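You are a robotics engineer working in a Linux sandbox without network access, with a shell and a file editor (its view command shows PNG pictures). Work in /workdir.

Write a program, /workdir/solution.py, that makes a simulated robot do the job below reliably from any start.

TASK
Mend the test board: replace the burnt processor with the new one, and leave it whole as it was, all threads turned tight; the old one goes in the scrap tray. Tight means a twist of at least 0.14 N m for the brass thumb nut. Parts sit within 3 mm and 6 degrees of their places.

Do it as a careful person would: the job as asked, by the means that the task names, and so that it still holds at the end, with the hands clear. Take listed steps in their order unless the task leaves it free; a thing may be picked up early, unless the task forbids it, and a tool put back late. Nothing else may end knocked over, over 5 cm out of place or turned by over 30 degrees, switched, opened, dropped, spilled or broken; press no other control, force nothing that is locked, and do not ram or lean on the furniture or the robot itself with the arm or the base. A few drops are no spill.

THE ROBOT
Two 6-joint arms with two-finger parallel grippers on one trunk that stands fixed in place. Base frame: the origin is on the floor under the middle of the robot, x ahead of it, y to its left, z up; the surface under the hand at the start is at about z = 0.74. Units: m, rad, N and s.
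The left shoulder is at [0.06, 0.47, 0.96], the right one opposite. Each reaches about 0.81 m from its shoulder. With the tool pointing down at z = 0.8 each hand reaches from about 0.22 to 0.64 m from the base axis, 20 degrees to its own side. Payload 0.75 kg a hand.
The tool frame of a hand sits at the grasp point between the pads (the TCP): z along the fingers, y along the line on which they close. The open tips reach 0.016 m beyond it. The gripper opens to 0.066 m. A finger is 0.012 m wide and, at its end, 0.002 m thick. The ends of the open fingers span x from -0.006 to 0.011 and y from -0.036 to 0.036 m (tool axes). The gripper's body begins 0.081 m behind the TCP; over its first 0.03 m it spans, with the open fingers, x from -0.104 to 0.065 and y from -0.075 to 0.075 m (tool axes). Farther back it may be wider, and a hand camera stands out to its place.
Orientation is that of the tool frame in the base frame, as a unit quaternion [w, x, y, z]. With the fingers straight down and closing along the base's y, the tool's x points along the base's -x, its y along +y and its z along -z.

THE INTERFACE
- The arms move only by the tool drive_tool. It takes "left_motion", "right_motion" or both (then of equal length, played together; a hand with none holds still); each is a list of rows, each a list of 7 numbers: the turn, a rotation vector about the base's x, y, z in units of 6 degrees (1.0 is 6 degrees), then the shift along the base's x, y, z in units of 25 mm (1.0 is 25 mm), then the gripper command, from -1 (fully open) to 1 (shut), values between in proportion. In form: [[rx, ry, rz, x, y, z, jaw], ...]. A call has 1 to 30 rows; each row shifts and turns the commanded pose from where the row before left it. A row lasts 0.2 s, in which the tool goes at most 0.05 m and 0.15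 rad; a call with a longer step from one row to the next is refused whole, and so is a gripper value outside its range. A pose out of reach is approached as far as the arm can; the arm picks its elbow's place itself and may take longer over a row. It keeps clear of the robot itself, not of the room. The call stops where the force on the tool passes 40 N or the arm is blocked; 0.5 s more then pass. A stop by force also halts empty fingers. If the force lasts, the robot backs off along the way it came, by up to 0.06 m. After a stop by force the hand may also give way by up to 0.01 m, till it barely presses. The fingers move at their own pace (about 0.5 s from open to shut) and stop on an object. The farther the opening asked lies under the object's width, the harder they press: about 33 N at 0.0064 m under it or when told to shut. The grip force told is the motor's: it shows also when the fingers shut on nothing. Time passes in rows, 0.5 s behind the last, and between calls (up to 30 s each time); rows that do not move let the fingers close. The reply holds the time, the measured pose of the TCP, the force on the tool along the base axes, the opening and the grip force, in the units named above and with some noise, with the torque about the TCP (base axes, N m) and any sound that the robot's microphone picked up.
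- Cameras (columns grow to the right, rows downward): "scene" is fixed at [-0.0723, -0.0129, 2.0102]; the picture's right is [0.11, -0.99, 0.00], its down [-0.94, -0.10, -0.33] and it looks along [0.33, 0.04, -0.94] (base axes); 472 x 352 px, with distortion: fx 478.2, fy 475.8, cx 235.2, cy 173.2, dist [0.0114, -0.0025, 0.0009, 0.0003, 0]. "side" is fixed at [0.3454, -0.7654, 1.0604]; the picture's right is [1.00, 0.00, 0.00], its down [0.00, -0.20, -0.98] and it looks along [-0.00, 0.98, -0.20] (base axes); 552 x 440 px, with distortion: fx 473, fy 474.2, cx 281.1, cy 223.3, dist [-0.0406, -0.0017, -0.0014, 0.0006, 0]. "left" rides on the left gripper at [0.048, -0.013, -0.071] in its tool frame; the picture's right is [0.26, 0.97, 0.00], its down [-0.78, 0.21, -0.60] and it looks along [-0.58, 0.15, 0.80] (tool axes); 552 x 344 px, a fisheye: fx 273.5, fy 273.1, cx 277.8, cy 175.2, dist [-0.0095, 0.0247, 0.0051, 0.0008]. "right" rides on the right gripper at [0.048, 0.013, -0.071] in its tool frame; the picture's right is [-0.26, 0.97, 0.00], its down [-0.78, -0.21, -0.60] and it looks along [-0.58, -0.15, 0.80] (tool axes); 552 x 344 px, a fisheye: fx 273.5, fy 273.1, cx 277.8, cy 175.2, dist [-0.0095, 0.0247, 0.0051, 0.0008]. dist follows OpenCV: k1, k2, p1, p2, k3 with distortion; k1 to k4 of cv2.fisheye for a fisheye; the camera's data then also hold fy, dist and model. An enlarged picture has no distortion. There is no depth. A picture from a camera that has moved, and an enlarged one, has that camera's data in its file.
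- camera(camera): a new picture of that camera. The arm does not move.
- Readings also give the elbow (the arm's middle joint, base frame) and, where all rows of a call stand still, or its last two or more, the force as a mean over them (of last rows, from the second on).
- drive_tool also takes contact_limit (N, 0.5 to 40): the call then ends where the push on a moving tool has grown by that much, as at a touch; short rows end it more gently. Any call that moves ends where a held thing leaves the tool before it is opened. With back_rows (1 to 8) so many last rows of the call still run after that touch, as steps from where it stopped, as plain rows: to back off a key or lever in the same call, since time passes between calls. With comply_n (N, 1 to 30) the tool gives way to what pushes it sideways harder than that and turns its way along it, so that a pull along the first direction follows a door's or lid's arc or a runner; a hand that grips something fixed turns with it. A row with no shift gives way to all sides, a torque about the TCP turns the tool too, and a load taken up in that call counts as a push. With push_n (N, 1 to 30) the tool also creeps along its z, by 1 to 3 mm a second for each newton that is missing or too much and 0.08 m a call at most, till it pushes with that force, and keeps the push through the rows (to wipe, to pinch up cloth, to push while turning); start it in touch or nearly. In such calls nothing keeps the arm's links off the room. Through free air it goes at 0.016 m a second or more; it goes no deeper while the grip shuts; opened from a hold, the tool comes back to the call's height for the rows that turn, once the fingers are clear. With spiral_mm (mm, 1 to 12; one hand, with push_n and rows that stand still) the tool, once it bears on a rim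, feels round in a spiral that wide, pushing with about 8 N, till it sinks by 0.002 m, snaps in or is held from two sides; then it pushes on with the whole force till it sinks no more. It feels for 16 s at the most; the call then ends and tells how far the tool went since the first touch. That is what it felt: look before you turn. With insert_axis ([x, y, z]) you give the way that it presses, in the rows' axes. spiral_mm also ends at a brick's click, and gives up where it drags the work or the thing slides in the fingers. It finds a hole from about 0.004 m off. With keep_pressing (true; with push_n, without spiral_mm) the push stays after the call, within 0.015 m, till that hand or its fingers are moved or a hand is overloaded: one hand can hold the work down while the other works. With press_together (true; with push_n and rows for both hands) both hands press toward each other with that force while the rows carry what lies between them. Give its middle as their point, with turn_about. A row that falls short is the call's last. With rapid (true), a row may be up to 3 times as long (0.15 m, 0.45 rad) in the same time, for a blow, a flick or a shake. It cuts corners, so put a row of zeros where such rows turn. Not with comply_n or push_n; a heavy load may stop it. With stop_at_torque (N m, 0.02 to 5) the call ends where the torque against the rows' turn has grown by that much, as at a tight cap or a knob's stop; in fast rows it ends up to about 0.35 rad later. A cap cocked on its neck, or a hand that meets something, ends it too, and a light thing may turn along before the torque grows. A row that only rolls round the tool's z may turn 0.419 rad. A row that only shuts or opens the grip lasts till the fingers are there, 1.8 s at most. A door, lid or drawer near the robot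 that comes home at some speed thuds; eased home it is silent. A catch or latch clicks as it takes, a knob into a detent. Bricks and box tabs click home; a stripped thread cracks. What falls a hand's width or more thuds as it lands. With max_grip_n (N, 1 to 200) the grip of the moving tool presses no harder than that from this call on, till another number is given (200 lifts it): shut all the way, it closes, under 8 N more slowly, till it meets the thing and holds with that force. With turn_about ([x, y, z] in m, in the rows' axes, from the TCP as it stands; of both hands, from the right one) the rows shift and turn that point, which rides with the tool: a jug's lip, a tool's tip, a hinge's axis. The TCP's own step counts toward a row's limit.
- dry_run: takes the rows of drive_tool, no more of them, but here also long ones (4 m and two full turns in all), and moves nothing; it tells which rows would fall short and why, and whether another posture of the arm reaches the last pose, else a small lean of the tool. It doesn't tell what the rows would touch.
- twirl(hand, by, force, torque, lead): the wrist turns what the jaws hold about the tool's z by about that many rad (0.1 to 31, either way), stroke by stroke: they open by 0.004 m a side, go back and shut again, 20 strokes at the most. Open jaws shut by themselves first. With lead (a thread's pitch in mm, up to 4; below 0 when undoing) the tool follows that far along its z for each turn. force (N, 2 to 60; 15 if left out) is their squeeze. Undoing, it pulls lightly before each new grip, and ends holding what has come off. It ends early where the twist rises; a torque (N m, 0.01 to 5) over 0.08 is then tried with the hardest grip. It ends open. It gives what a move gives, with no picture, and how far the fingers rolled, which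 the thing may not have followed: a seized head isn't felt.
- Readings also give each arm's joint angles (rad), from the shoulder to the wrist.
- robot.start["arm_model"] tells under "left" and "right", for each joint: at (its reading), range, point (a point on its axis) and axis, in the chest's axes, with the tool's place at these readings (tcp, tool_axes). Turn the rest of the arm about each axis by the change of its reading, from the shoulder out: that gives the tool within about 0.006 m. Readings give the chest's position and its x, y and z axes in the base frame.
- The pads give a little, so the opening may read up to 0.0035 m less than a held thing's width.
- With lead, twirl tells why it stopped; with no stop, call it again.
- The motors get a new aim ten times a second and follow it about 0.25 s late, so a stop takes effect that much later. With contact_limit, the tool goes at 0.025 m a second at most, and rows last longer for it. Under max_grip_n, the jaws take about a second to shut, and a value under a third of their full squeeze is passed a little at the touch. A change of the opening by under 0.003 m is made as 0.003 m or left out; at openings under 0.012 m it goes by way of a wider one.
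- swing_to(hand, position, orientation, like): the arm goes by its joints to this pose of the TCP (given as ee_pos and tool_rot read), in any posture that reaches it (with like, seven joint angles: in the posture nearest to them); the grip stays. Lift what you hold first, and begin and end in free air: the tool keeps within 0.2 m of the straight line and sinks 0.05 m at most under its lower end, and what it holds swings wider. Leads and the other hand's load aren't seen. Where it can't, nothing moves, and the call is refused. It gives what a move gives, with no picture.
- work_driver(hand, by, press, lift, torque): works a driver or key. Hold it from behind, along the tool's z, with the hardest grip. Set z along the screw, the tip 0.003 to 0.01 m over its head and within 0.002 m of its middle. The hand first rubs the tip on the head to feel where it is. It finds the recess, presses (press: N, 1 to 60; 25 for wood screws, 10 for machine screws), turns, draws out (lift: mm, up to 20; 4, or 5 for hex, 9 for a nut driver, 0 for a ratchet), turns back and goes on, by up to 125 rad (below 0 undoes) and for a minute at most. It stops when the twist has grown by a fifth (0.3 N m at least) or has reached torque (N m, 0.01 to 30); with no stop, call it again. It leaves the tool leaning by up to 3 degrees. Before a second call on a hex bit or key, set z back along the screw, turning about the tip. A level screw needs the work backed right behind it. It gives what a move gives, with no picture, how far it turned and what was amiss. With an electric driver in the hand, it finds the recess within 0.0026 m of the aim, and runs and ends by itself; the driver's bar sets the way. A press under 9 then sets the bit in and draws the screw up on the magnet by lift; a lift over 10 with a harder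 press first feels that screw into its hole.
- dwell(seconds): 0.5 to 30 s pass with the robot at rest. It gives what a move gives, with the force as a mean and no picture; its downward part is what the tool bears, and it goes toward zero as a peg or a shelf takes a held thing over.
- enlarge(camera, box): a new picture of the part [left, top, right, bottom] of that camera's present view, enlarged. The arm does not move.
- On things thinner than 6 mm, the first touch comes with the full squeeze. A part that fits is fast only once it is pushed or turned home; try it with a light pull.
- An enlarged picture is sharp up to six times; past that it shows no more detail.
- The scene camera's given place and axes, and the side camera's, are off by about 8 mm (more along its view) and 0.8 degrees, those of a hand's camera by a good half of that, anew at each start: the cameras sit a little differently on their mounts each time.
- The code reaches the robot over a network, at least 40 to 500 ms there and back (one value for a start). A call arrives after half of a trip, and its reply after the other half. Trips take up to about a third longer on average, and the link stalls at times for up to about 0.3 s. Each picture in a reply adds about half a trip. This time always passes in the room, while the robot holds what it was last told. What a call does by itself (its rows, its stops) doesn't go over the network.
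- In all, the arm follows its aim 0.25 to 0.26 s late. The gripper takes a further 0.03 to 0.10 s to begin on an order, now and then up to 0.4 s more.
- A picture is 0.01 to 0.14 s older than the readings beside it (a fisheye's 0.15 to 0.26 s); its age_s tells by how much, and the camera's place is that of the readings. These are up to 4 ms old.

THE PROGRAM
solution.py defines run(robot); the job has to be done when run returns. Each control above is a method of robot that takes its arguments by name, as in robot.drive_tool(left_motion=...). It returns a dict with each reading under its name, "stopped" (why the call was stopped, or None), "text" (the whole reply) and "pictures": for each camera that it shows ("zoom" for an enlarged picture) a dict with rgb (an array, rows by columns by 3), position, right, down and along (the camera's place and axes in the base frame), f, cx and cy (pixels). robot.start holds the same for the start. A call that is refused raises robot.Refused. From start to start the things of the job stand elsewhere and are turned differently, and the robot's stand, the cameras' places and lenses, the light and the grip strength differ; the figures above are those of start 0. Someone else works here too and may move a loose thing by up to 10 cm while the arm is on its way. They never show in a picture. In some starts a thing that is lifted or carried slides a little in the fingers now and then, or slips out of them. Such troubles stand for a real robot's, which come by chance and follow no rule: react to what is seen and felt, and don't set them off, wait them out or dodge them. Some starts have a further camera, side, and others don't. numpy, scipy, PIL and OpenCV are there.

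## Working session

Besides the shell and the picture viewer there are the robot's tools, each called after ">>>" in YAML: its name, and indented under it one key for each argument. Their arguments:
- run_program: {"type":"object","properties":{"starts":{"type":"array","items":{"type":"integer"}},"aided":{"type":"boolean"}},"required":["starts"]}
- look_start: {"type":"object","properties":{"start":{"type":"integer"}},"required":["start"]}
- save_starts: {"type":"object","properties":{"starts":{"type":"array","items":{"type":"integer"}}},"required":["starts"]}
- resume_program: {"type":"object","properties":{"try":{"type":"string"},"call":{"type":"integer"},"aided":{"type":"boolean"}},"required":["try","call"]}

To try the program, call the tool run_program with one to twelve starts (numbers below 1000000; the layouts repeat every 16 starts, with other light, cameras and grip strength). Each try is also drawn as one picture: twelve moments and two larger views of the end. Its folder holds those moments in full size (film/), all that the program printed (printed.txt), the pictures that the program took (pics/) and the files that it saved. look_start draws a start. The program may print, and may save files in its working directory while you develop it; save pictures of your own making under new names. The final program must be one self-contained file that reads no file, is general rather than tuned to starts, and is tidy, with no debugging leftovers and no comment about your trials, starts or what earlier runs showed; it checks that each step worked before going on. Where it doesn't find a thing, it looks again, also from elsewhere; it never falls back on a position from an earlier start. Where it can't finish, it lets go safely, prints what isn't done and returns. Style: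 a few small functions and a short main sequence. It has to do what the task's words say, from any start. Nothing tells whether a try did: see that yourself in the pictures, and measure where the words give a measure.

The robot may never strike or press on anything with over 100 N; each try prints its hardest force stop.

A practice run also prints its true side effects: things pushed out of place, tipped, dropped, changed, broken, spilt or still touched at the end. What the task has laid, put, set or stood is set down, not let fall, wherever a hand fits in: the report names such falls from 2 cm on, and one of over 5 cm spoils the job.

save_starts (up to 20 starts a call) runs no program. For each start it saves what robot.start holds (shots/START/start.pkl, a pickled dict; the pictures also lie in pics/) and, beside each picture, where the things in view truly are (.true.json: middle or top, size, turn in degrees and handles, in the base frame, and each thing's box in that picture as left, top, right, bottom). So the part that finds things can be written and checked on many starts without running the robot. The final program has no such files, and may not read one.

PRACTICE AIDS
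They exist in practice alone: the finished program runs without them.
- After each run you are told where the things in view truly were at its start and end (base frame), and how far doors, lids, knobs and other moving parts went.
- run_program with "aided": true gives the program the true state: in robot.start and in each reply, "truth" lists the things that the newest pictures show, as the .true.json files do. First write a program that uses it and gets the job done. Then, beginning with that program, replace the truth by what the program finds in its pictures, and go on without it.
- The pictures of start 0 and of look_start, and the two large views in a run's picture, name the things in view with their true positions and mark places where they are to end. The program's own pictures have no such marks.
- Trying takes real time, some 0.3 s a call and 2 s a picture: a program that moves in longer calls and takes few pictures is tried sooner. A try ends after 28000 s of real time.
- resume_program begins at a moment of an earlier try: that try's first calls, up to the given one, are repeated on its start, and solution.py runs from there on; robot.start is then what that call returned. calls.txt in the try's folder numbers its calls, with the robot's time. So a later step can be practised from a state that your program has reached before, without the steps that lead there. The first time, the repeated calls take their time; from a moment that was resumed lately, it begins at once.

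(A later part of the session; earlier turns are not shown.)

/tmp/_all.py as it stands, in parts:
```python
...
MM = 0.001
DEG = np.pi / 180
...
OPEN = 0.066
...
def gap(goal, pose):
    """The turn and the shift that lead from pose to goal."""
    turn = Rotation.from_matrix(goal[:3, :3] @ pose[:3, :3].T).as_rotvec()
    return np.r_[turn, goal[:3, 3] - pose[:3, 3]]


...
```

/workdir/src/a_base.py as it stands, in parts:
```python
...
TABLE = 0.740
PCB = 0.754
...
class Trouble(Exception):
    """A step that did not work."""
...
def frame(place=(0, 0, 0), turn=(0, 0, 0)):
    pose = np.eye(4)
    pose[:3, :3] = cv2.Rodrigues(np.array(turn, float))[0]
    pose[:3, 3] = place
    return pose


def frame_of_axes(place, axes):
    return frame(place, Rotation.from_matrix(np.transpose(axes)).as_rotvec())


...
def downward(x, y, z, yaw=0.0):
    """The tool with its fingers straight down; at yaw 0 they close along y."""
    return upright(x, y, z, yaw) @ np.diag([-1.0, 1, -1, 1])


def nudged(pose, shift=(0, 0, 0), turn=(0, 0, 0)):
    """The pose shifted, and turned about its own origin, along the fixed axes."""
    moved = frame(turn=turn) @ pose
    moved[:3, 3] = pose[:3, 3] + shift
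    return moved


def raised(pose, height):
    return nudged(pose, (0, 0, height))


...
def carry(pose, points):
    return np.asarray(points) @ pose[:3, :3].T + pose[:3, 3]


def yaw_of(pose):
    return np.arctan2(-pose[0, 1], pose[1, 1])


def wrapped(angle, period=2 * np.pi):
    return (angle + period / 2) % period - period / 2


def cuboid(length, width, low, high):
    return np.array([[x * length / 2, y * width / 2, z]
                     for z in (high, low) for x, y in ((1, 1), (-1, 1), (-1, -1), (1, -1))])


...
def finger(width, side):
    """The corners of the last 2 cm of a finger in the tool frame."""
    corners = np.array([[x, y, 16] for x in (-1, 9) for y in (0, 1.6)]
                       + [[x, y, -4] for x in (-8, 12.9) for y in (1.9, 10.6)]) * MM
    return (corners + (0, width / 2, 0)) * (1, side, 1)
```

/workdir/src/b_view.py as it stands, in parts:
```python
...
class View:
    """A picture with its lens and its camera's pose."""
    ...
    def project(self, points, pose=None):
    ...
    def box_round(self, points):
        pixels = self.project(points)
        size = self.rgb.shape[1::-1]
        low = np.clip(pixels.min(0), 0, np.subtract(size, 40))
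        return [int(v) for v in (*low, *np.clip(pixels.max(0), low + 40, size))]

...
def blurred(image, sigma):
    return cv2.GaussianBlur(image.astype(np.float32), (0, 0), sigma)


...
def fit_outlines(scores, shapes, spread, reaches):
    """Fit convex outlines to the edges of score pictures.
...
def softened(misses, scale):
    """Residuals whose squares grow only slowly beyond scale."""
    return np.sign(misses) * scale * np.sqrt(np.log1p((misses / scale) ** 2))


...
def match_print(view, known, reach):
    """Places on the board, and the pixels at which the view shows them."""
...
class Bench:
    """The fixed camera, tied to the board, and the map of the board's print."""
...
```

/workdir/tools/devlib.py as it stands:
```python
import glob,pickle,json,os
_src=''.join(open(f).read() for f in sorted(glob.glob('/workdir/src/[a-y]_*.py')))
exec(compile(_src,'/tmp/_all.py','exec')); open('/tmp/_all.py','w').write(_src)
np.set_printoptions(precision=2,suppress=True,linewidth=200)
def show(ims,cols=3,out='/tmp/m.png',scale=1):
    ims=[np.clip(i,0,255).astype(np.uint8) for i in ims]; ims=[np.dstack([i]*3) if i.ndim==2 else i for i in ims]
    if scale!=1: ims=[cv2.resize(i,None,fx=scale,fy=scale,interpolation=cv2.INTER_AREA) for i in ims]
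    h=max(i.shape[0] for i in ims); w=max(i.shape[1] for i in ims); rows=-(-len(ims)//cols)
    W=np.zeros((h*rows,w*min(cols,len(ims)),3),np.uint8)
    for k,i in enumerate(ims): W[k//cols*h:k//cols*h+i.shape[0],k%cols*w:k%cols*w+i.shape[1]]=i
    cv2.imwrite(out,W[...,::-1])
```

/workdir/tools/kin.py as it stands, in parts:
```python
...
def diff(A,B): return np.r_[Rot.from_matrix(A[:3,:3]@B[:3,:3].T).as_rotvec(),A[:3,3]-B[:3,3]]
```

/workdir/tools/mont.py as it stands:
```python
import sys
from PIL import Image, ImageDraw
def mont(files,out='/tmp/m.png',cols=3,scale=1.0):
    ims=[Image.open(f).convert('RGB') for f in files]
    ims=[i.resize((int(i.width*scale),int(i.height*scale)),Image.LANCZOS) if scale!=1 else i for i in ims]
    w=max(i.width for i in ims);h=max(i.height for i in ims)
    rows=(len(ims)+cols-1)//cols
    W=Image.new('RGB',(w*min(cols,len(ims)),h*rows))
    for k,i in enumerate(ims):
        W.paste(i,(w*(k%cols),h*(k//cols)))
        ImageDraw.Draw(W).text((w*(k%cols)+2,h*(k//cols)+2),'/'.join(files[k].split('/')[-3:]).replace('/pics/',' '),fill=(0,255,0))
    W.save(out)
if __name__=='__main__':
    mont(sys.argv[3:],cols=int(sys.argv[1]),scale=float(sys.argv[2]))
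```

```bash
cd /workdir; cat > src/c_arm.py <<'EOF'
# ---------------------------------------------------------------- the arms

JOINTS = [0, 1, 3, 4, 5, 6]
SLACK = np.array([1.6, 10.5, 6.5, 2.0, 4.0, 2.2]) * 1e-3
STRAIGHT_ELBOW = 0.196


class Arm:
    """One arm: its joints' readings, their errors, and moves that allow for friction."""

    def __init__(self, robot, side, bench):
        self.robot, self.side, self.bench = robot, side, bench
        model, chest = robot.start["arm_model"][side], np.array(robot.start["chest position"])
        self.zero = np.array(model["at"])[JOINTS]
        self.points = np.array(model["point"])[JOINTS] + chest
        self.axes = np.array([a / norm(a) for a in np.array(model["axis"])[JOINTS]])
        self.limits = np.array(model["range"])[JOINTS] + (0.012, -0.012)
        self.limits[2, 0] = STRAIGHT_ELBOW + 0.2
        self.home = frame_of_axes(model["tcp"] + chest, model["tool_axes"])
        self.told_mount = inv(self.home) @ View(robot.start["pictures"][side]).pose
        self.mount = self.told_mount
        self.error = np.zeros(9)
        self.doubt = np.diag(np.r_[np.array([1.2, 1.2, 1.5, 2.5, 2.5, 4]) * DEG, 0.02, 0.02, 0.004] ** 2)
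        self.lag = np.zeros(6)
        self.opening = OPEN
        self.read(robot.start)
        self.last_seen = self.joints
        self.lens = None

    def read(self, reply):
        self.reply = reply
        self.width = reply[self.side + "_grip_width"]
        self.joints = np.array(reply[self.side + "_joint angles"])[JOINTS]
        pose, jacobian = self.chain(self.joints)
        miss = reply[self.side + "_ee_pos"] - pose[:3, 3]
        self.joints += jacobian[3:].T @ np.linalg.solve(jacobian[3:] @ jacobian[3:].T + 0.02 * np.eye(3), miss)

    def chain(self, joints):
        """The tool's pose in the base frame, and how it turns and shifts with each joint."""
        pose, axes, points = np.eye(4), [], []
        for axis, point, angle in zip(self.axes, self.points, joints - self.zero):
            axes.append(pose[:3, :3] @ axis)
            points.append(carry(pose, point))
            link = frame(turn=axis * angle)
            link[:3, 3] = point - link[:3, :3] @ point
            pose = pose @ link
        pose = pose @ self.home
        return pose, np.c_[axes, np.cross(axes, pose[:3, 3] - points)].T

    def pose(self, joints=None, error=None):
        """Where the tool truly is, in the board's frame."""
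        joints = self.joints if joints is None else joints
        error = self.error if error is None else error
        return nudged(self.bench.base @ self.chain(joints + error[:6])[0], error[6:])

    def descend_on(self, goal, joints):
        """Joint angles that bring the chain to a pose in the base frame, and the miss that is left."""
        for _ in range(25):
            pose, jacobian = self.chain(joints)
            miss = gap(goal, pose)
            if norm(miss) < 2e-6:
                break
            step = np.linalg.solve(jacobian.T @ jacobian + 1e-5 * np.eye(6), jacobian.T @ miss)
            joints = joints + step / max(1, abs(step[:5]).max() / 0.4)
            joints[2] = max(joints[2], STRAIGHT_ELBOW + 0.05)
        return joints, norm(miss)

    def exact(self, goal):
        """The readings at which the tool truly has this pose, or None if it is out of reach."""
        goal = inv(self.bench.base) @ nudged(goal, -self.error[6:])
        offset = goal[:2, 3] - self.points[0, :2]
        heading = np.arctan2(offset[1], offset[0]) * self.axes[0, 2]
        joints, miss = self.descend_on(goal, np.array([heading, 0.5, 1.4, 0, 1.3, 0]))
        joints -= self.error[:6]
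        joints[5] = wrapped(joints[5])
        inside = (joints > self.limits[:, 0]).all() and (joints < self.limits[:, 1]).all()
        return joints if inside and miss < 1e-4 else None

    def outward(self, pose):
        away = pose[:3, 3] - carry(self.bench.base, self.points[0])
        return away * (1, 1, 0) / norm(away[:2])

    def reaching(self, goal, most=45 * DEG):
        """The goal, leaning as little as it takes to reach it, and that lean."""
        axis = np.cross(self.outward(goal), (0, 0, 1))
        if self.exact(goal) is not None:
            return goal, 0.0
        if self.exact(nudged(goal, turn=axis * most)) is None:
            return None, np.inf
        least = 0.0
        for _ in range(8):
            lean = (least + most) / 2
            least, most = (lean, most) if self.exact(nudged(goal, turn=axis * lean)) is None else (least, lean)
        return nudged(goal, turn=axis * most), most

    def solve(self, goal):
        goal, _ = self.reaching(goal)
        if goal is None:
            raise Trouble(f"the {self.side} arm does not reach its goal")
        return self.exact(goal)

    def play(self, path, **options):
        """Drive through joint waypoints; each joint is aimed past its point by its friction's slack."""
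        aim, at, lag = self.chain(self.joints + self.lag)[0], self.joints, self.lag
        jaw = float(np.clip(1 - 2 * self.opening / OPEN, -1, 1))
        rows = []
        for joints in path:
            moving = abs(joints - at) > 0.0004
            lag, at = np.where(moving, np.sign(joints - at) * SLACK, lag), np.where(moving, joints, at)
            step = gap(self.chain(joints + lag)[0], aim)
            rows.append([*(step[:3] / (6 * DEG)).tolist(), *(step[3:] / 0.025).tolist(), jaw])
            aim = self.chain(joints + lag)[0]
        for first in range(0, len(rows), 30):
            self.read(self.robot.drive_tool(**{self.side + "_motion": rows[first:first + 30]}, **options))
            if self.reply["stopped"]:
                self.lag = np.zeros(6)
                return False
        self.lag = np.clip(path[-1] + lag - self.joints, -SLACK, SLACK)
        return True

    def move(self, goal, stride=0.02, **options):
        """Go to a pose along a straight line."""
        start, end = self.pose(), self.solve(goal)
        shift = goal[:3, 3] - start[:3, 3]
        count = int(max(norm(shift) / stride, abs(end - self.joints).max() / min(5 * stride, 0.1)) + 1)
        path = []
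        for share in np.arange(1, count) / count:
            between = self.pose(self.joints + share * (end - self.joints))
            between[:3, 3] = start[:3, 3] + share * shift
            path.append(self.solve(between))
        return self.play(path + [end], **options)

    def grip(self, opening, **options):
        self.opening = opening
        return self.play([self.joints], **options)

    def trim(self, goal, across=0.35 * MM, up=0.8 * MM):
        """Take up what friction has left of a move."""
        for _ in range(6):
            end = self.solve(goal)
            miss = gap(self.pose(end), self.pose())
            if norm(miss[3:5]) < across and abs(miss[5]) < up and norm(miss[:3]) < 0.7 * DEG:
                return True
            jacobian = self.chain(self.joints)[1] * np.c_[[0.05, 0.05, 0.1, 1, 1, 0.5]]
            if abs(miss[5]) < up and norm(miss[:3]) < 0.7 * DEG and norm(miss[3:5]) < 2 * MM:
                light = [0, 3, 4, 5]
                change = np.linalg.lstsq(jacobian[:, light], jacobian @ (end - self.joints), rcond=None)[0]
                end = self.joints.copy()
                end[light] += change
            self.play([end])
        return False

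    def snap(self, box=None):
        """A picture from the hand, whole or enlarged, placed by the arm's present error."""
        if box is None:
            view = self.lens = View(self.robot.camera(camera=self.side)["pictures"][self.side])
        else:
            view = View(self.robot.enlarge(camera=self.side, box=box)["pictures"]["zoom"])
        joints = self.descend_on(view.pose @ inv(self.told_mount), self.joints)[0]
        self.lag = np.clip(self.lag + self.joints - joints, -SLACK, SLACK)
        self.joints = joints
        view.pose = self.pose() @ self.mount
        return view

    def zoom(self, points):
        self.lens.pose = self.pose() @ self.mount
        return self.snap(self.lens.box_round(points))

    def locate(self):
        """Correct the arm's error by the board's print; tells whether the print was seen."""
        view = self.snap()
        travel = np.minimum(abs(self.joints - self.last_seen), 1.0)
        self.doubt += np.diag(np.r_[0.0006 + 0.006 * travel.max() + 0.01 * travel, [0.2 * MM] * 3] ** 2)
        self.last_seen = self.joints
        weight, start = np.linalg.cholesky(inv(self.doubt)).T, self.error
        fit = None
        for reach in (90 if self.doubt[6, 6] > 2e-4 else 30, 8, 3):
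            pairs = match_print(view, self.bench.known, reach)
            if pairs is None:
                break
            fit = least_squares(lambda error: np.r_[
                softened((view.project(pairs[0], self.pose(error=error) @ self.mount) - pairs[1]).ravel(), 0.5) / 0.6,
                weight @ (error - start)], self.error, x_scale=0.01)
            self.error = fit.x
            view.pose = self.pose() @ self.mount
        if pairs is None:
            self.error = start
            return False
        self.doubt = inv(fit.jac.T @ fit.jac)
        return True

    def find_fingers(self):
        """Learn how the camera sits on the hand from the fingertips' outline at two openings."""
        shots = []
        for opening in (0.02, 0.055):
            self.grip(opening)
            view = self.snap([150, 40, 400, 240])
            shots += [(view, finger(self.width, side)) for side in (-1, 1)]
        scores = [-blurred(view.rgb.max(-1), 1.0) for view, _ in shots]

        def mount(x):
            return frame(x[:3], x[3:]) @ self.told_mount

        def shapes(x):
            return [view.project(corners, mount(x)) for view, corners in shots]

        def darkness(x):
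            total = 0
            for score, corners in zip(scores, shapes(x)):
                tips = corners[:4].mean(0)
                inner, outer = (tips + (corners - tips) * 0.5 + (corners.mean(0) - tips) * k for k in (0.15, -0.2))
                total += np.diff([map_coordinates(score, p.T[::-1], order=0, mode="nearest").mean()
                                  for p in (outer, inner)])
            return total

        spread = np.r_[[5 * MM] * 3, [0.15 * DEG] * 3]
        x, match = fit_outlines(scores, shapes, spread, (45, 30, 20, 12, 6, 3, 2))
        self.mount = mount(x)
        return match


EOF
python3 - <<'EOF'
import re
s=open('/workdir/src/c_arm.py').read()
a=s.index('        def darkness(x):'); b=s.index('        spread = np.r_[[5 * MM]')
open('/workdir/src/c_arm.py','w').write(s[:a]+s[b:])
EOF
cat > /tmp/a.py <<'EOF'
import sys; sys.path.insert(0,'tools')
from devlib import *
ims=[]
for run in ['006_start0','006_start1','006_start6']+[f'007_start{s}' for s in (2,6,7,9,12,13,26,31)]:
    L=pickle.load(open(f'runs/{run}/log.pkl','rb')); E=[e for e in L if e['kind']=='pic' and e['tag']=='jawz'][:2]; h=E[0]['cam']
    class R: start=L[0]['r']
    class Bn: base=np.eye(4)
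    a=Arm(R,h,Bn); it=iter(E); V=[]
    a.grip=lambda o:None
    def snap(box):
        e=next(it); a.width=e['r'][h+'_grip_width']; V.append((View(e['pic']),a.width)); return V[-1][0]
    a.snap=snap
    m=a.find_fingers(); g=gap(a.mount@inv(a.told_mount),np.eye(4)); print(run,round(m,2),g[3:]/MM,g[:3]/DEG)
    v,w=V[1]; im=np.clip((v.rgb/255.)**0.5*300,0,255).astype(np.uint8).copy()
    for sg in (1,-1): cv2.polylines(im,[cv2.convexHull(np.round(v.project(finger(w,sg),a.mount)*16).astype(np.int32))],True,(255,0,0),1,cv2.LINE_AA,4)
    ims.append(im[130:430])
show(ims,4,scale=.6)
EOF
python3 /tmp/a.py
```

```text
006_start0 0.66 [ 6.51  3.57 -7.1 ] [ 0.17  0.09 -0.18]
006_start1 0.69 [-0.8   0.19 -2.4 ] [-0.07  0.06 -0.19]
006_start6 0.6 [ 6.86  5.78 -3.73] [ 0.05  0.02 -0.01]
007_start2 0.65 [1.22 2.48 1.76] [-0.09  0.12  0.17]
007_start6 0.59 [ 6.84  5.77 -3.68] [ 0.06  0.   -0.03]
007_start7 0.61 [ 3.21 -1.2  -1.97] [ 0.01  0.02 -0.31]
007_start9 0.62 [-1.99 -0.39  0.22] [-0.09  0.12  0.13]
007_start12 0.67 [-3.56  1.14  8.21] [ 0.02  0.14 -0.42]
007_start13 0.62 [-3.5  -1.98  0.28] [-0.14 -0.05 -0.01]
007_start26 0.62 [ 8.78 -2.56 -5.68] [-0.17 -0.06  0.06]
007_start31 0.66 [-3.28 -1.37  2.25] [ 0.1   0.01 -0.09]
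```

View /tmp/m.png

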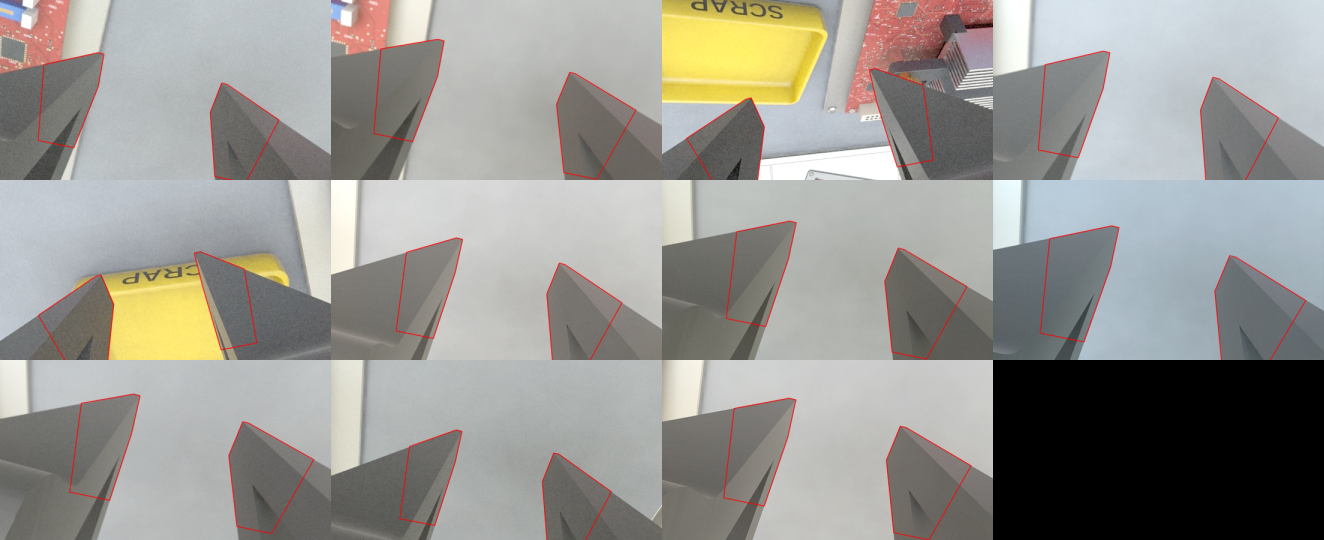

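```bash
cd /workdir
cat > src/z_dev.py <<'EOF'


# ======== DEV ONLY
import pickle, time
np.set_printoptions(precision=2, suppress=True, linewidth=200)
LOG = []
class Spy:
    def __init__(s, robot):
        s._r = robot; s.start = robot.start; s.Refused = robot.Refused; s.n = 0; s.truth = robot.start.get('truth')
    def __getattr__(s, name):
        def call(**kw):
            r = getattr(s._r, name)(**kw); s.n += 1
            if 'truth' in r: s.truth = r['truth']
            extra = [f'{k}={v}' for k, v in r.items() if k not in ('text', 'truth', 'pictures', 'time', 'taken', 'stopped') and not k.startswith(('left_', 'right_', 'chest', 'left joints', 'right joints')) and 'times' not in k]
            if r.get('stopped') or extra: print(f'   [{s.n} {name}] stopped={r.get("stopped")}', *extra)
            LOG.append((s.n, name, kw, {k: v for k, v in r.items() if k != 'pictures'}))
            return r
        return call
def true_of(robot, name):
    return [(t['centre'], t['yaw'], t['tilt']) for t in robot.truth or [] if name in t['name'] and 'centre' in t]
def tell(arm, tag, goal=None):
    p = arm.pose(); r = arm.reply; s = arm.side
    txt = f'{arm.robot.n:4d} t{r["time"]:.0f} {tag}: at {(p[:3,3]-(0,0,TABLE))/MM} lean {p[:2,2]/DEG} yaw {yaw_of(p)/DEG:.1f} F {r[s+"_force"]} w {arm.width/MM:.1f} g {r[s+"_grasp_force"]}'
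    if goal is not None:
        g = gap(p, goal); txt += f' off {g[3:]/MM}'
    print(txt)
def side_look(robot, bench, p, half=0.05):
    if 'side' not in robot.start['pictures']: return
    v = View(robot.start['pictures']['side']); v.pose = bench.base @ v.pose
    robot.enlarge(camera='side', box=v.box_round(np.array(p) + cuboid(2*half, 0, -half*.8, half*.8)))
def save_state(name, **things):
    def strip(o): return {k: v for k, v in o.__dict__.items() if k not in ('robot', 'bench')}
    pickle.dump({k: strip(v) if hasattr(v, '__dict__') else v for k, v in things.items()}, open(name + '.pkl', 'wb'))
def load_state(robot, path):
    d = pickle.load(open(path, 'rb')); bench = Bench.__new__(Bench); bench.__dict__.update(d['bench']); bench.robot = robot
    arms = {}
    for s in ('left', 'right'):
        a = Arm.__new__(Arm); a.__dict__.update(d[s]); a.robot = robot; a.bench = bench; arms[s] = a
    return bench, arms, d
import copyreg
def _mk(d):
    v = View.__new__(View); v.__dict__.update(d); return v
def save_state(name, bench, arms, **more):
    def strip(o): return {k: (None if isinstance(v, View) else v) for k, v in o.__dict__.items() if k not in ('robot', 'bench')}
    pickle.dump(dict(bench=strip(bench), overview=bench.overview.__dict__, left=strip(arms['left']), right=strip(arms['right']), **more), open(name + '.pkl', 'wb'))
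    print('saved', name, 'at call', bench.robot.n)
_load = load_state
def load_state(robot, path):
    bench, arms, d = _load(robot, path); bench.overview = _mk(d['overview']); return bench, arms, d
def run(robot):
    robot = Spy(robot)
    try: experiment(robot)
    finally: pickle.dump(LOG, open('log.pkl', 'wb'))
def setup(robot):
    class B0: base = np.eye(4)
    arms = {s: Arm(robot, s, B0) for s in ('left', 'right')}
    for s, y in (('left', .52), ('right', -.52)): arms[s].move(downward(0.3, y, 1.02), stride=0.04)
    bench = Bench(robot)
    for a in arms.values(): a.bench = bench
    return bench, arms
EOF
cat > tools/build.sh <<'EOF'
#!/bin/bash
cd /workdir; cat src/[a-y]_*.py > solution.py
if [ -n "$1" ]; then cat src/z_dev.py "$1" >> solution.py; fi
python3 -m py_compile solution.py
EOF
chmod +x tools/build.sh; mkdir -p exp; cat > exp/e1.py <<'EOF'
def experiment(robot):
    bench, arms = setup(robot); a = arms['left']
    a.move(downward(-0.06, 0.16, 0.88), stride=0.04); print(a.find_fingers())
    a.grip(OPEN)
    a.move(downward(-0.02, 0.03, 0.91)); print(a.locate(), a.error[:6]/DEG, a.error[6:]/MM)
    a.opening = 0.034
    for z in (0.85, 0.825, 0.804):
        g = downward(0, 0.06, z)
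        a.move(g); tell(a, 'moved', g); print(a.locate()); tell(a, 'seen', g); print(a.trim(g)); tell(a, 'trimmed', g)
    a.locate(); tell(a, 'seen', g); a.snap([200, 70, 360, 220]); side_look(robot, bench, (0, 0.06, 0.8))
    save_state('s1', bench, arms)
    for k in range(3):
        r = robot.twirl(hand='left', by=-6.0, lead=-1.0); a.read(r); a.locate(); tell(a, 'twirled', g); print(true_of(robot, 'nut'))
        if k == 0: print(r['text'])
        side_look(robot, bench, (0, 0.06, 0.8))
EOF
tools/build.sh exp/e1.py
```

```text
(no output)
```

>>> run_program:
  starts: [0]
  aided: true

```text
start 0: the program ran to its end; ended at 146 s after 45 calls; force stops 0; side effects: rig nut a is still touched; picture: runs/008_start0/film.png
truly, at the start (base frame, m): new processor middle [0.267, 0.008, 0.755], turned -86.0 degrees; finned aluminium block middle [0.412, 0.112, 0.78], turned -90.0 degrees; black clamp bar middle [0.412, 0.112, 0.773], turned -90.0 degrees; brass thumb nut middle [0.412, 0.172, 0.788], turned -90.0 degrees; brass thumb nut middle [0.412, 0.052, 0.788], turned -90.0 degrees; rig scrap top [0.437, -0.088, 0.744], turned -90.0 degrees; pink chip rest middle [0.262, 0.317, 0.746], turned -90.0 degrees; pink chip rest middle [0.267, 0.008, 0.746], turned -86.0 degrees; scrap tray middle [0.437, -0.088, 0.751], turned -90.0 degrees; swab tube middle [0.315, 0.507, 0.781], turned -90.0 degrees; black blower middle [0.267, -0.265, 0.745], turned -98.0 degrees; disk caddy middle [0.387, -0.263, 0.745], turned -87.0 degrees; test board leaflet middle [0.689, 0.059, 0.873], turned -72.0 degrees; green swab lid middle [0.315, 0.563, 0.748], turned -90.0 degrees; yellow dusting brush middle [0.315, 0.62, 0.785], turned -90.0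 degrees
truly, at the end (base frame, m): new processor middle [0.267, 0.008, 0.755], turned -86.0 degrees; finned aluminium block middle [0.412, 0.112, 0.78], turned -90.0 degrees; black clamp bar middle [0.412, 0.112, 0.774], turned -90.0 degrees; brass thumb nut middle [0.412, 0.172, 0.789], turned -159.0 degrees; brass thumb nut middle [0.412, 0.052, 0.788], turned -90.0 degrees; rig scrap top [0.437, -0.088, 0.744], turned -90.0 degrees; pink chip rest middle [0.262, 0.317, 0.746], turned -90.0 degrees; pink chip rest middle [0.267, 0.008, 0.746], turned -86.0 degrees; scrap tray middle [0.437, -0.088, 0.751], turned -90.0 degrees; test board leaflet middle [0.689, 0.059, 0.873], turned -72.0 degrees; blue main board middle [0.327, -0.41, 0.748], turned -88.0 degrees; swab tube middle [0.315, 0.507, 0.781], turned -90.0 degrees; pink cooler rest middle [0.497, -0.36, 0.748], turned -90.0 degrees; black blower middle [0.267, -0.265, 0.745], turned -98.0 degrees; copper heat pipe middle [0.497, -0.358, 0.753], turned -90.0 degrees; disk caddy middle [0.387, -0.263, 0.745], turned -87.0 degrees
ean [0.02 0.03] yaw -0.1 F [1.1, -1.7, 3.9] w 33.8 g 0.1 off [-1.23  1.27 -0.84]
True
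  23 t23 seen: at [-1.64 61.51 83.54] lean [0.   0.11] yaw -0.2 F [1.1, -1.7, 3.9] w 33.8 g 0.1 off [-1.64  1.51 -1.46]
True
  25 t25 trimmed: at [ 0.04 59.84 84.51] lean [-0.19  0.21] yaw 0.1 F [-2.0, 1.4, -4.9] w 33.8 g 0.1 off [ 0.04 -0.16 -0.49]
  26 t26 moved: at [-0.14 59.81 65.7 ] lean [-0.05  0.08] yaw 0.1 F [0.6, -2.0, 3.7] w 33.8 g 0.1 off [-0.14 -0.19  1.7 ]
True
  27 t26 seen: at [ 0.06 60.05 65.66] lean [0.  0.1] yaw 0.1 F [0.6, -2.0, 3.7] w 33.8 g 0.1 off [0.06 0.05 1.66]
False
  33 t32 trimmed: at [ 1.19 59.76 64.5 ] lean [ 0.05 -0.1 ] yaw 0.3 F [7.0, -4.8, -4.7] w 33.8 g 0.1 off [ 1.19 -0.24  0.5 ]
  34 t32 seen: at [ 1.19 60.13 64.22] lean [ 0.02 -0.05] yaw 0.3 F [7.0, -4.8, -4.7] w 33.8 g 0.1 off [1.19 0.13 0.22]
saved s1 at call 36
   [37 twirl] stopped=the arm has no room for the strokes fingers rolled=-2.356 strokes=5
  38 t71 twirled: at [-2.53 62.1  62.9 ] lean [-0.57  0.04] yaw 137.8 F [3.4, -3.6, 0.4] w 20.9 g 12.2 off [-2.53  2.1  -1.1 ]
[([0.412, 0.172, 0.789], 43.0, 0), ([0.412, 0.052, 0.788], -90.0, 0)]
time: 71.0
left_ee_pos: [0.412, 0.1785, 0.8036]
left_tool_rot: [0.0, 0.922, -0.386, -0.024]
left_force: [3.4, -3.6, 0.4]
left_torque: [0.22, 0.22, -0.1]
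left_grip_width: 0.0209
left_grasp_force: 12.2
left_joint angles: [0.686, 0.602, 0.0, 1.573, 0.014, 1.012, 3.026]
left_elbow: [0.2291, 0.3311, 1.173]
right_ee_pos: [0.3007, -0.5214, 1.0249]
right_tool_rot: [-0.003, 0.002, 1.0, 0.01]
right_force: [-0.6, 0.1, -0.1]
right_torque: [0.0, -0.01, 0.01]
right_grip_width: 0.0661
right_grasp_force: 0.1
right_joint angles: [-0.225, -0.358, 0.0, 2.053, 0.019, 1.459, -0.225]
right_elbow: [0.012, -0.4589, 1.2618]
chest position: [0.0, 0.0002, 0.96]
chest axes: [[1.0, 0.0, 0.0], [0.0, 1.0, 0.0], [0.0, 0.0, 1.0]]
fingers rolled: -2.356
strokes: 5
stopped: the arm has no room for the strokes
   [40 twirl] stopped=the arm has no room for the strokes fingers rolled=-2.81 strokes=4
  41 t119 twirled: at [ 1.69 58.07 63.29] lean [ 0.16 -0.59] yaw 137.9 F [1.2, 0.5, -0.9] w 20.5 g 16.2 off [ 1.69 -1.93 -0.71]
[([0.412, 0.172, 0.789], -160.0, 0), ([0.412, 0.052, 0.788], -90.0, 0)]
   [43 twirl] stopped=the arm has no room for the strokes fingers rolled=-0.052 strokes=3
  44 t145 twirled: at [ 0.83 58.55 63.93] lean [-0.12 -0.44] yaw 128.3 F [0.4, -1.1, -0.2] w 20.5 g 16.4 off [ 0.83 -1.45 -0.07]
[([0.412, 0.172, 0.789], -159.0, 0), ([0.412, 0.052, 0.788], -90.0, 0)]
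```

```bash
cd /workdir; head -12 runs/008_start0/printed.txt | cut -c1-170; P=runs/008_start0/pics; python3 tools/mont.py 3 0.8 $P/035_zoom.png $P/036_zoom.png $P/039_zoom.png  runs/008_start0/film/0[345]*; ls runs/008_start0/film
```

```text
0.60625
True [ 0.01  0.06 -0.19 -0.02 -1.93  3.39] [-9.36 -5.88 -0.7 ]
  17 t18 moved: at [ -0.92  58.27 109.36] lean [-0.34  0.02] yaw 0.1 F [0.9, -1.2, 3.8] w 33.8 g 0.1 off [-0.92 -1.73 -0.64]
True
  18 t18 seen: at [ -0.79  59.09 109.16] lean [-0.18 -0.18] yaw 0.1 F [0.9, -1.2, 3.8] w 33.8 g 0.1 off [-0.79 -0.91 -0.84]
True
  21 t22 trimmed: at [  0.21  59.86 110.09] lean [-0.15  0.1 ] yaw -0.0 F [1.1, -0.9, -2.7] w 33.8 g 0.0 off [ 0.21 -0.14  0.09]
  22 t23 moved: at [-1.23 61.27 84.16] lean [0.02 0.03] yaw -0.1 F [1.1, -1.7, 3.9] w 33.8 g 0.1 off [-1.23  1.27 -0.84]
True
  23 t23 seen: at [-1.64 61.51 83.54] lean [0.   0.11] yaw -0.2 F [1.1, -1.7, 3.9] w 33.8 g 0.1 off [-1.64  1.51 -1.46]
True
  25 t25 trimmed: at [ 0.04 59.84 84.51] lean [-0.19  0.21] yaw 0.1 F [-2.0, 1.4, -4.9] w 33.8 g 0.1 off [ 0.04 -0.16 -0.49]
00_0s.png
01_6s.png
02_6s.png
03_11s.png
04_16s.png
05_22s.png
06_28s.png
07_33s.png
08_71s.png
09_119s.png
10_145s.png
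11_146s.pngTraceback (most recent call last):
  File "/workdir/tools/mont.py", line 14, in <module>
    mont(sys.argv[3:],cols=int(sys.argv[1]),scale=float(sys.argv[2]))
    ~~~~^^^^^^^^^^^^^^^^^^^^^^^^^^^^^^^^^^^^^^^^^^^^^^^^^^^^^^^^^^^^^
  File "/workdir/tools/mont.py", line 4, in mont
    ims=[Image.open(f).convert('RGB') for f in files]
         ~~~~~~~~~~^^^
    fp = builtins.open(filename, "rb")
FileNotFoundError: [Errno 2] No such file or directory: 'runs/008_start0/pics/035_zoom.png'
```

View /tmp/m.png

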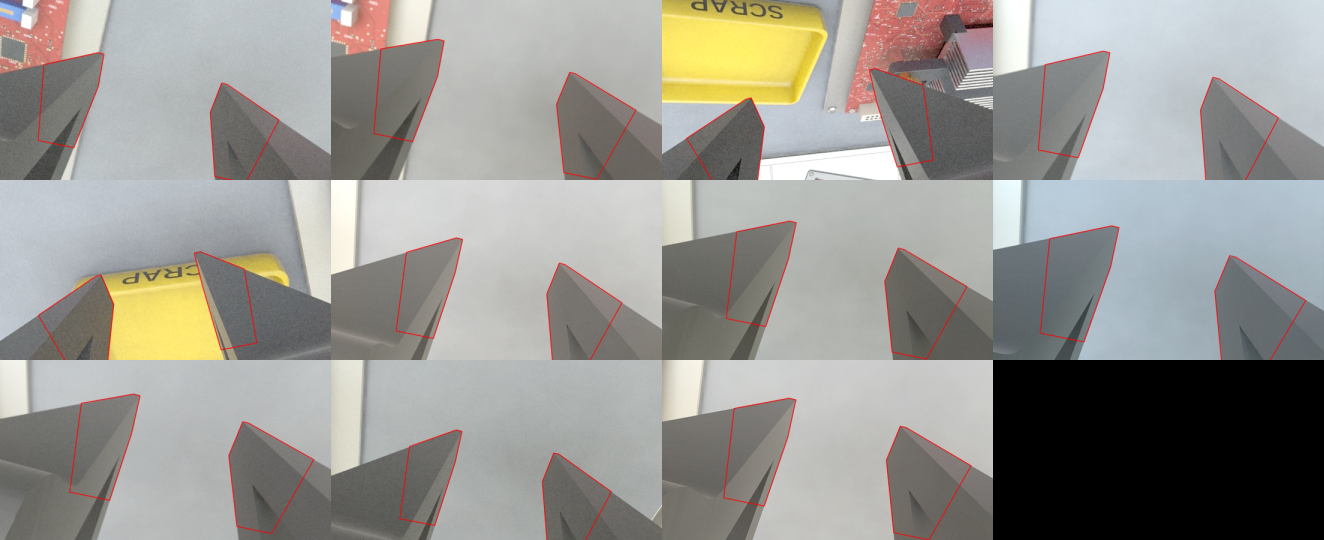

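```bash
cd /workdir; rm -f /tmp/m.png; sed -i 's/^def mont(files/def mont(files/; s/^if __name__/import os\nif os.path.exists("\/tmp\/m.png"): os.remove("\/tmp\/m.png")\nif __name__/' tools/mont.py; P=runs/008_start0/pics; ls $P | grep png | tr '\n' ' '; python3 tools/mont.py 3 0.8 $(ls $P/*zoom.png | tail -5 | head -3)  runs/008_start0/film/{07,08,09}*
```

```text
000_left.png 000_right.png 000_scene.png 000_side.png 004_scene.png 005_zoom.png 006_zoom.png 007_zoom.png 008_zoom.png 009_zoom.png 013_zoom.png 015_zoom.png 018_left.png 021_left.png 027_left.png 031_left.png 039_left.png 040_zoom.png 042_zoom.png 045_left.png 046_zoom.png 049_left.png 050_zoom.png 053_left.png 054_zoom.png 
```

View /tmp/m.png

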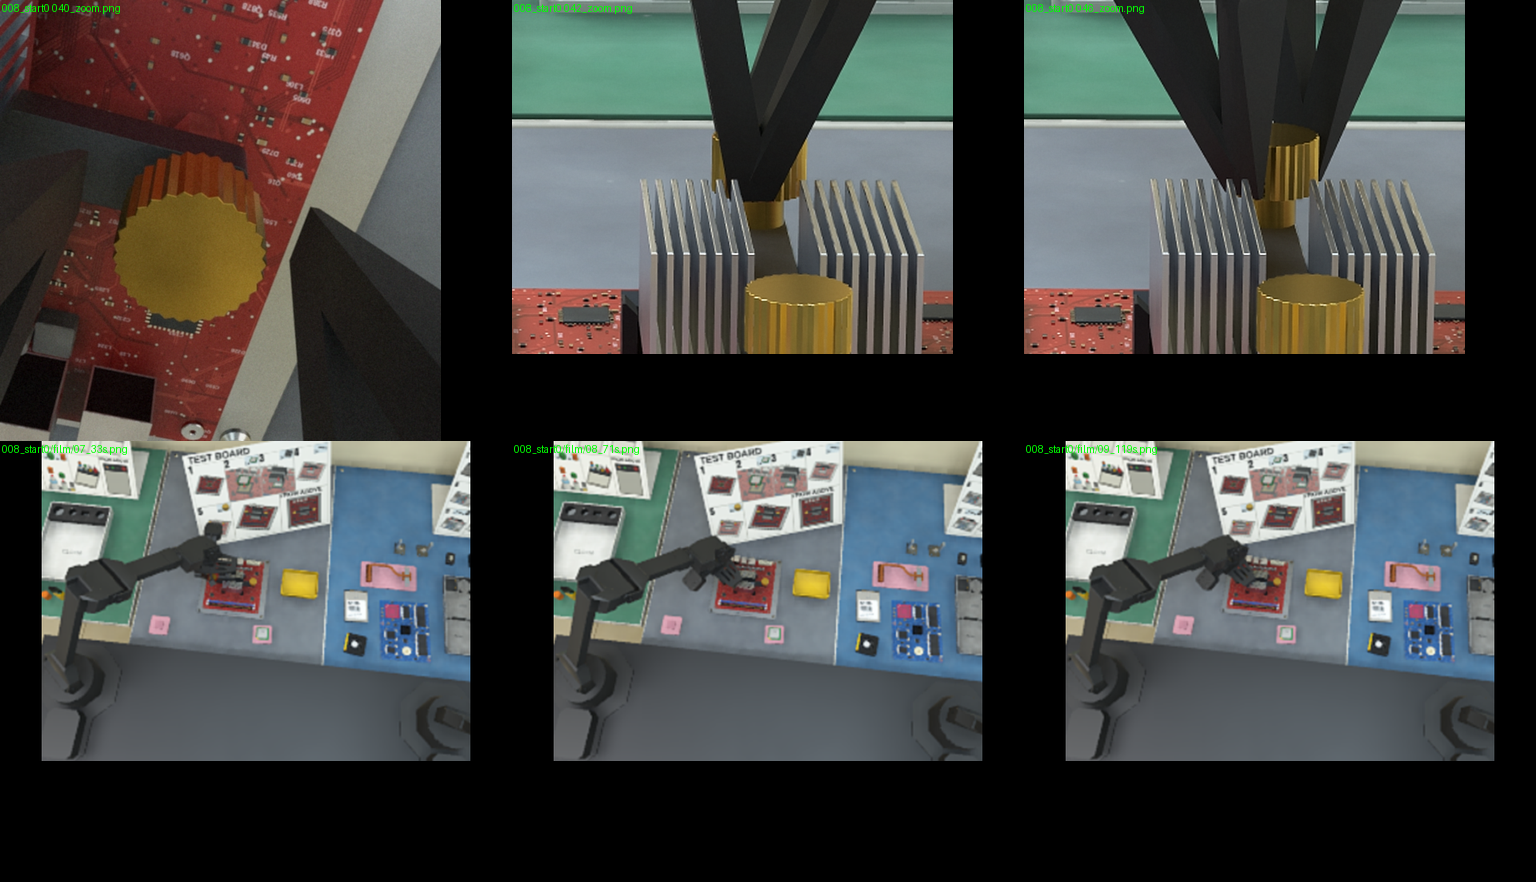

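```bash
cd /workdir
cat > exp/e2.py <<'EOF'
def roll(a, to, step=0.14, **kw):
    n = int(abs(to - a.joints[5]) / step) + 1
    path = [np.r_[a.joints[:5], a.joints[5] + (to - a.joints[5]) * k / n] for k in range(1, n + 1)]
    return a.play(path, **kw)
def experiment(robot):
    bench, arms, d = load_state(robot, '/workdir/runs/008_start0/s1.pkl'); a = arms['left']; a.read(robot.start)
    g = downward(0, 0.06, 0.804)
    for k in range(9):
        a.grip(0.032); roll(a, -2.8, 0.35 if k else 0.14); a.locate(); tell(a, 'back', g)
        if k==0: a.trim(downward(0,0.06,0.804,yaw_of(a.pose())))
        a.grip(0.0, max_grip_n=30)
        roll(a, 2.8); a.locate(); tell(a, 'turned', g); print(true_of(robot, 'nut')[0], a.reply['left_torque'])
        p = a.pose(); a.move(raised(p, 0.004)); tell(a, 'pulled', p)
        if a.pose()[2, 3] > p[2, 3] + 0.0028: break
        a.move(p)
    side_look(robot, bench, (0, 0.06, 0.8))
    a.move(raised(a.pose(), 0.02)); a.locate(); print(true_of(robot, 'nut')[0]); side_look(robot, bench, (0, 0.06, 0.8))
    a.move(downward(0,0.06,0.83)); a.locate(); a.snap([200, 50, 360, 220]); tell(a,'up'); print(true_of(robot, 'nut')[0])
    save_state('s2', bench, arms)
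EOF
tools/build.sh exp/e2.py
```

```text
(no output)
```

>>> resume_program:
  try: "008_start0"
  call: 36
  aided: true

```text
start 0: the program ran to its end; ended at 192 s after 89 calls; force stops 3, the hardest at 41 N; side effects: rig nut a is still touched; picture: runs/009_start0/film.png
truly, at the start (base frame, m): new processor middle [0.267, 0.008, 0.755], turned -86.0 degrees; finned aluminium block middle [0.412, 0.112, 0.78], turned -90.0 degrees; black clamp bar middle [0.412, 0.112, 0.773], turned -90.0 degrees; brass thumb nut middle [0.412, 0.172, 0.788], turned -90.0 degrees; brass thumb nut middle [0.412, 0.052, 0.788], turned -90.0 degrees; rig scrap top [0.437, -0.088, 0.744], turned -90.0 degrees; pink chip rest middle [0.262, 0.317, 0.746], turned -90.0 degrees; pink chip rest middle [0.267, 0.008, 0.746], turned -86.0 degrees; scrap tray middle [0.437, -0.088, 0.751], turned -90.0 degrees; swab tube middle [0.315, 0.507, 0.781], turned -90.0 degrees; black blower middle [0.267, -0.265, 0.745], turned -98.0 degrees; disk caddy middle [0.387, -0.263, 0.745], turned -87.0 degrees; test board leaflet middle [0.689, 0.059, 0.873], turned -72.0 degrees; green swab lid middle [0.315, 0.563, 0.748], turned -90.0 degrees; yellow dusting brush middle [0.315, 0.62, 0.785], turned -90.0 degrees
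truly, at the end (base frame, m): new processor middle [0.267, 0.008, 0.755], turned -86.0 degrees; finned aluminium block middle [0.412, 0.112, 0.78], turned -90.0 degrees; black clamp bar middle [0.412, 0.112, 0.774], turned -91.0 degrees; brass thumb nut middle [0.412, 0.172, 0.789], turned 104.0 degrees; brass thumb nut middle [0.412, 0.052, 0.788], turned -90.0 degrees; rig scrap top [0.437, -0.088, 0.744], turned -90.0 degrees; pink chip rest middle [0.262, 0.317, 0.746], turned -90.0 degrees; pink chip rest middle [0.267, 0.008, 0.746], turned -86.0 degrees; scrap tray middle [0.437, -0.088, 0.751], turned -90.0 degrees; test board leaflet middle [0.689, 0.059, 0.873], turned -72.0 degrees; blue main board middle [0.327, -0.41, 0.748], turned -88.0 degrees; swab tube middle [0.315, 0.507, 0.781], turned -90.0 degrees; pink cooler rest middle [0.497, -0.36, 0.748], turned -90.0 degrees; black blower middle [0.267, -0.265, 0.745], turned -98.0 degrees; copper heat pipe middle [0.497, -0.358, 0.753], turned -90.0 degrees; disk caddy middle [0.387, -0.263, 0.745], turned -87.0 degrees
 41 N
  70 t164 back: at [18.07 50.63 66.92] lean [-1.48  8.24] yaw 162.9 F [4.8, 0.7, 1.9] w 31.5 g 0.1 off [18.07 -9.37  2.92]
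   [71 drive_tool] stopped=None stops so far=2, the hardest at 41 N
   [72 drive_tool] stopped=None stops so far=2, the hardest at 41 N
   [73 drive_tool] stopped=None stops so far=2, the hardest at 41 N
  74 t175 turned: at [ 7.5  40.47 62.86] lean [-2.8   7.77] yaw 119.5 F [-1.2, 0.8, -1.5] w 0.0 g 23.7 off [  7.5  -19.53  -1.14]
([0.412, 0.172, 0.789], -154.0, 0) [-0.19, -0.17, -0.06]
   [75 drive_tool] stopped=None stops so far=2, the hardest at 41 N
  75 t176 pulled: at [ 7.98 41.42 64.56] lean [-2.98  7.96] yaw 119.7 F [-1.1, 1.0, -4.6] w 0.0 g 23.8 off [0.49 0.96 1.7 ]
   [76 drive_tool] stopped=None stops so far=2, the hardest at 41 N
   [77 drive_tool] stopped=None stops so far=2, the hardest at 41 N
   [78 drive_tool] stopped=stopped in row 6 (left hand): the arm was blocked (hand on something outside); the commanded pose is now the measured one stops so far=3, the hardest at 41 N stopped in row 6 (left hand)=the arm was blocked (hand on something outside); the commanded pose is now the measured one
  79 t180 back: at [ 5.78 57.05 62.15] lean [-7.07  8.27] yaw 58.4 F [-9.5, 7.3, -0.8] w 33.1 g 4.0 off [ 5.78 -2.95 -1.85]
   [80 drive_tool] stopped=None stops so far=3, the hardest at 41 N
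   [81 drive_tool] stopped=None stops so far=3, the hardest at 41 N
  82 t184 turned: at [ 1.43 56.28 63.55] lean [-7.06 12.6 ] yaw 121.5 F [-16.9, 12.4, 2.2] w 20.1 g 33.0 off [ 1.43 -3.72 -0.45]
([0.412, 0.172, 0.789], 167.0, 0) [-0.28, 0.15, -0.04]
   [83 drive_tool] stopped=None stops so far=3, the hardest at 41 N
  83 t186 pulled: at [ 1.97 57.3  63.69] lean [-7.55 13.09] yaw 121.9 F [-19.5, 15.3, -4.5] w 20.1 g 32.9 off [0.54 1.02 0.14]
   [84 drive_tool] stopped=None stops so far=3, the hardest at 41 N
   [85 drive_tool] stopped=None stops so far=3, the hardest at 41 N
([0.412, 0.172, 0.789], 167.0, 0)
   [87 drive_tool] stopped=stopped in row 13 (left hand): the force on the tool passed its limit at 40 N (the readings are from after the stop); the commanded pose is now the measured one stops so far=4, the hardest at 41 N stopped in row 13 (left hand)=the force on the tool passed its limit at 40 N (the readings are from after the stop); the commanded pose is now the measured one
  89 t191 up: at [ 0.81 57.87 67.43] lean [-8.36  5.91] yaw 60.8 F [-7.9, 7.2, -3.2] w 21.3 g 33.0
([0.412, 0.172, 0.789], 104.0, 0)
saved s2 at call 89
```

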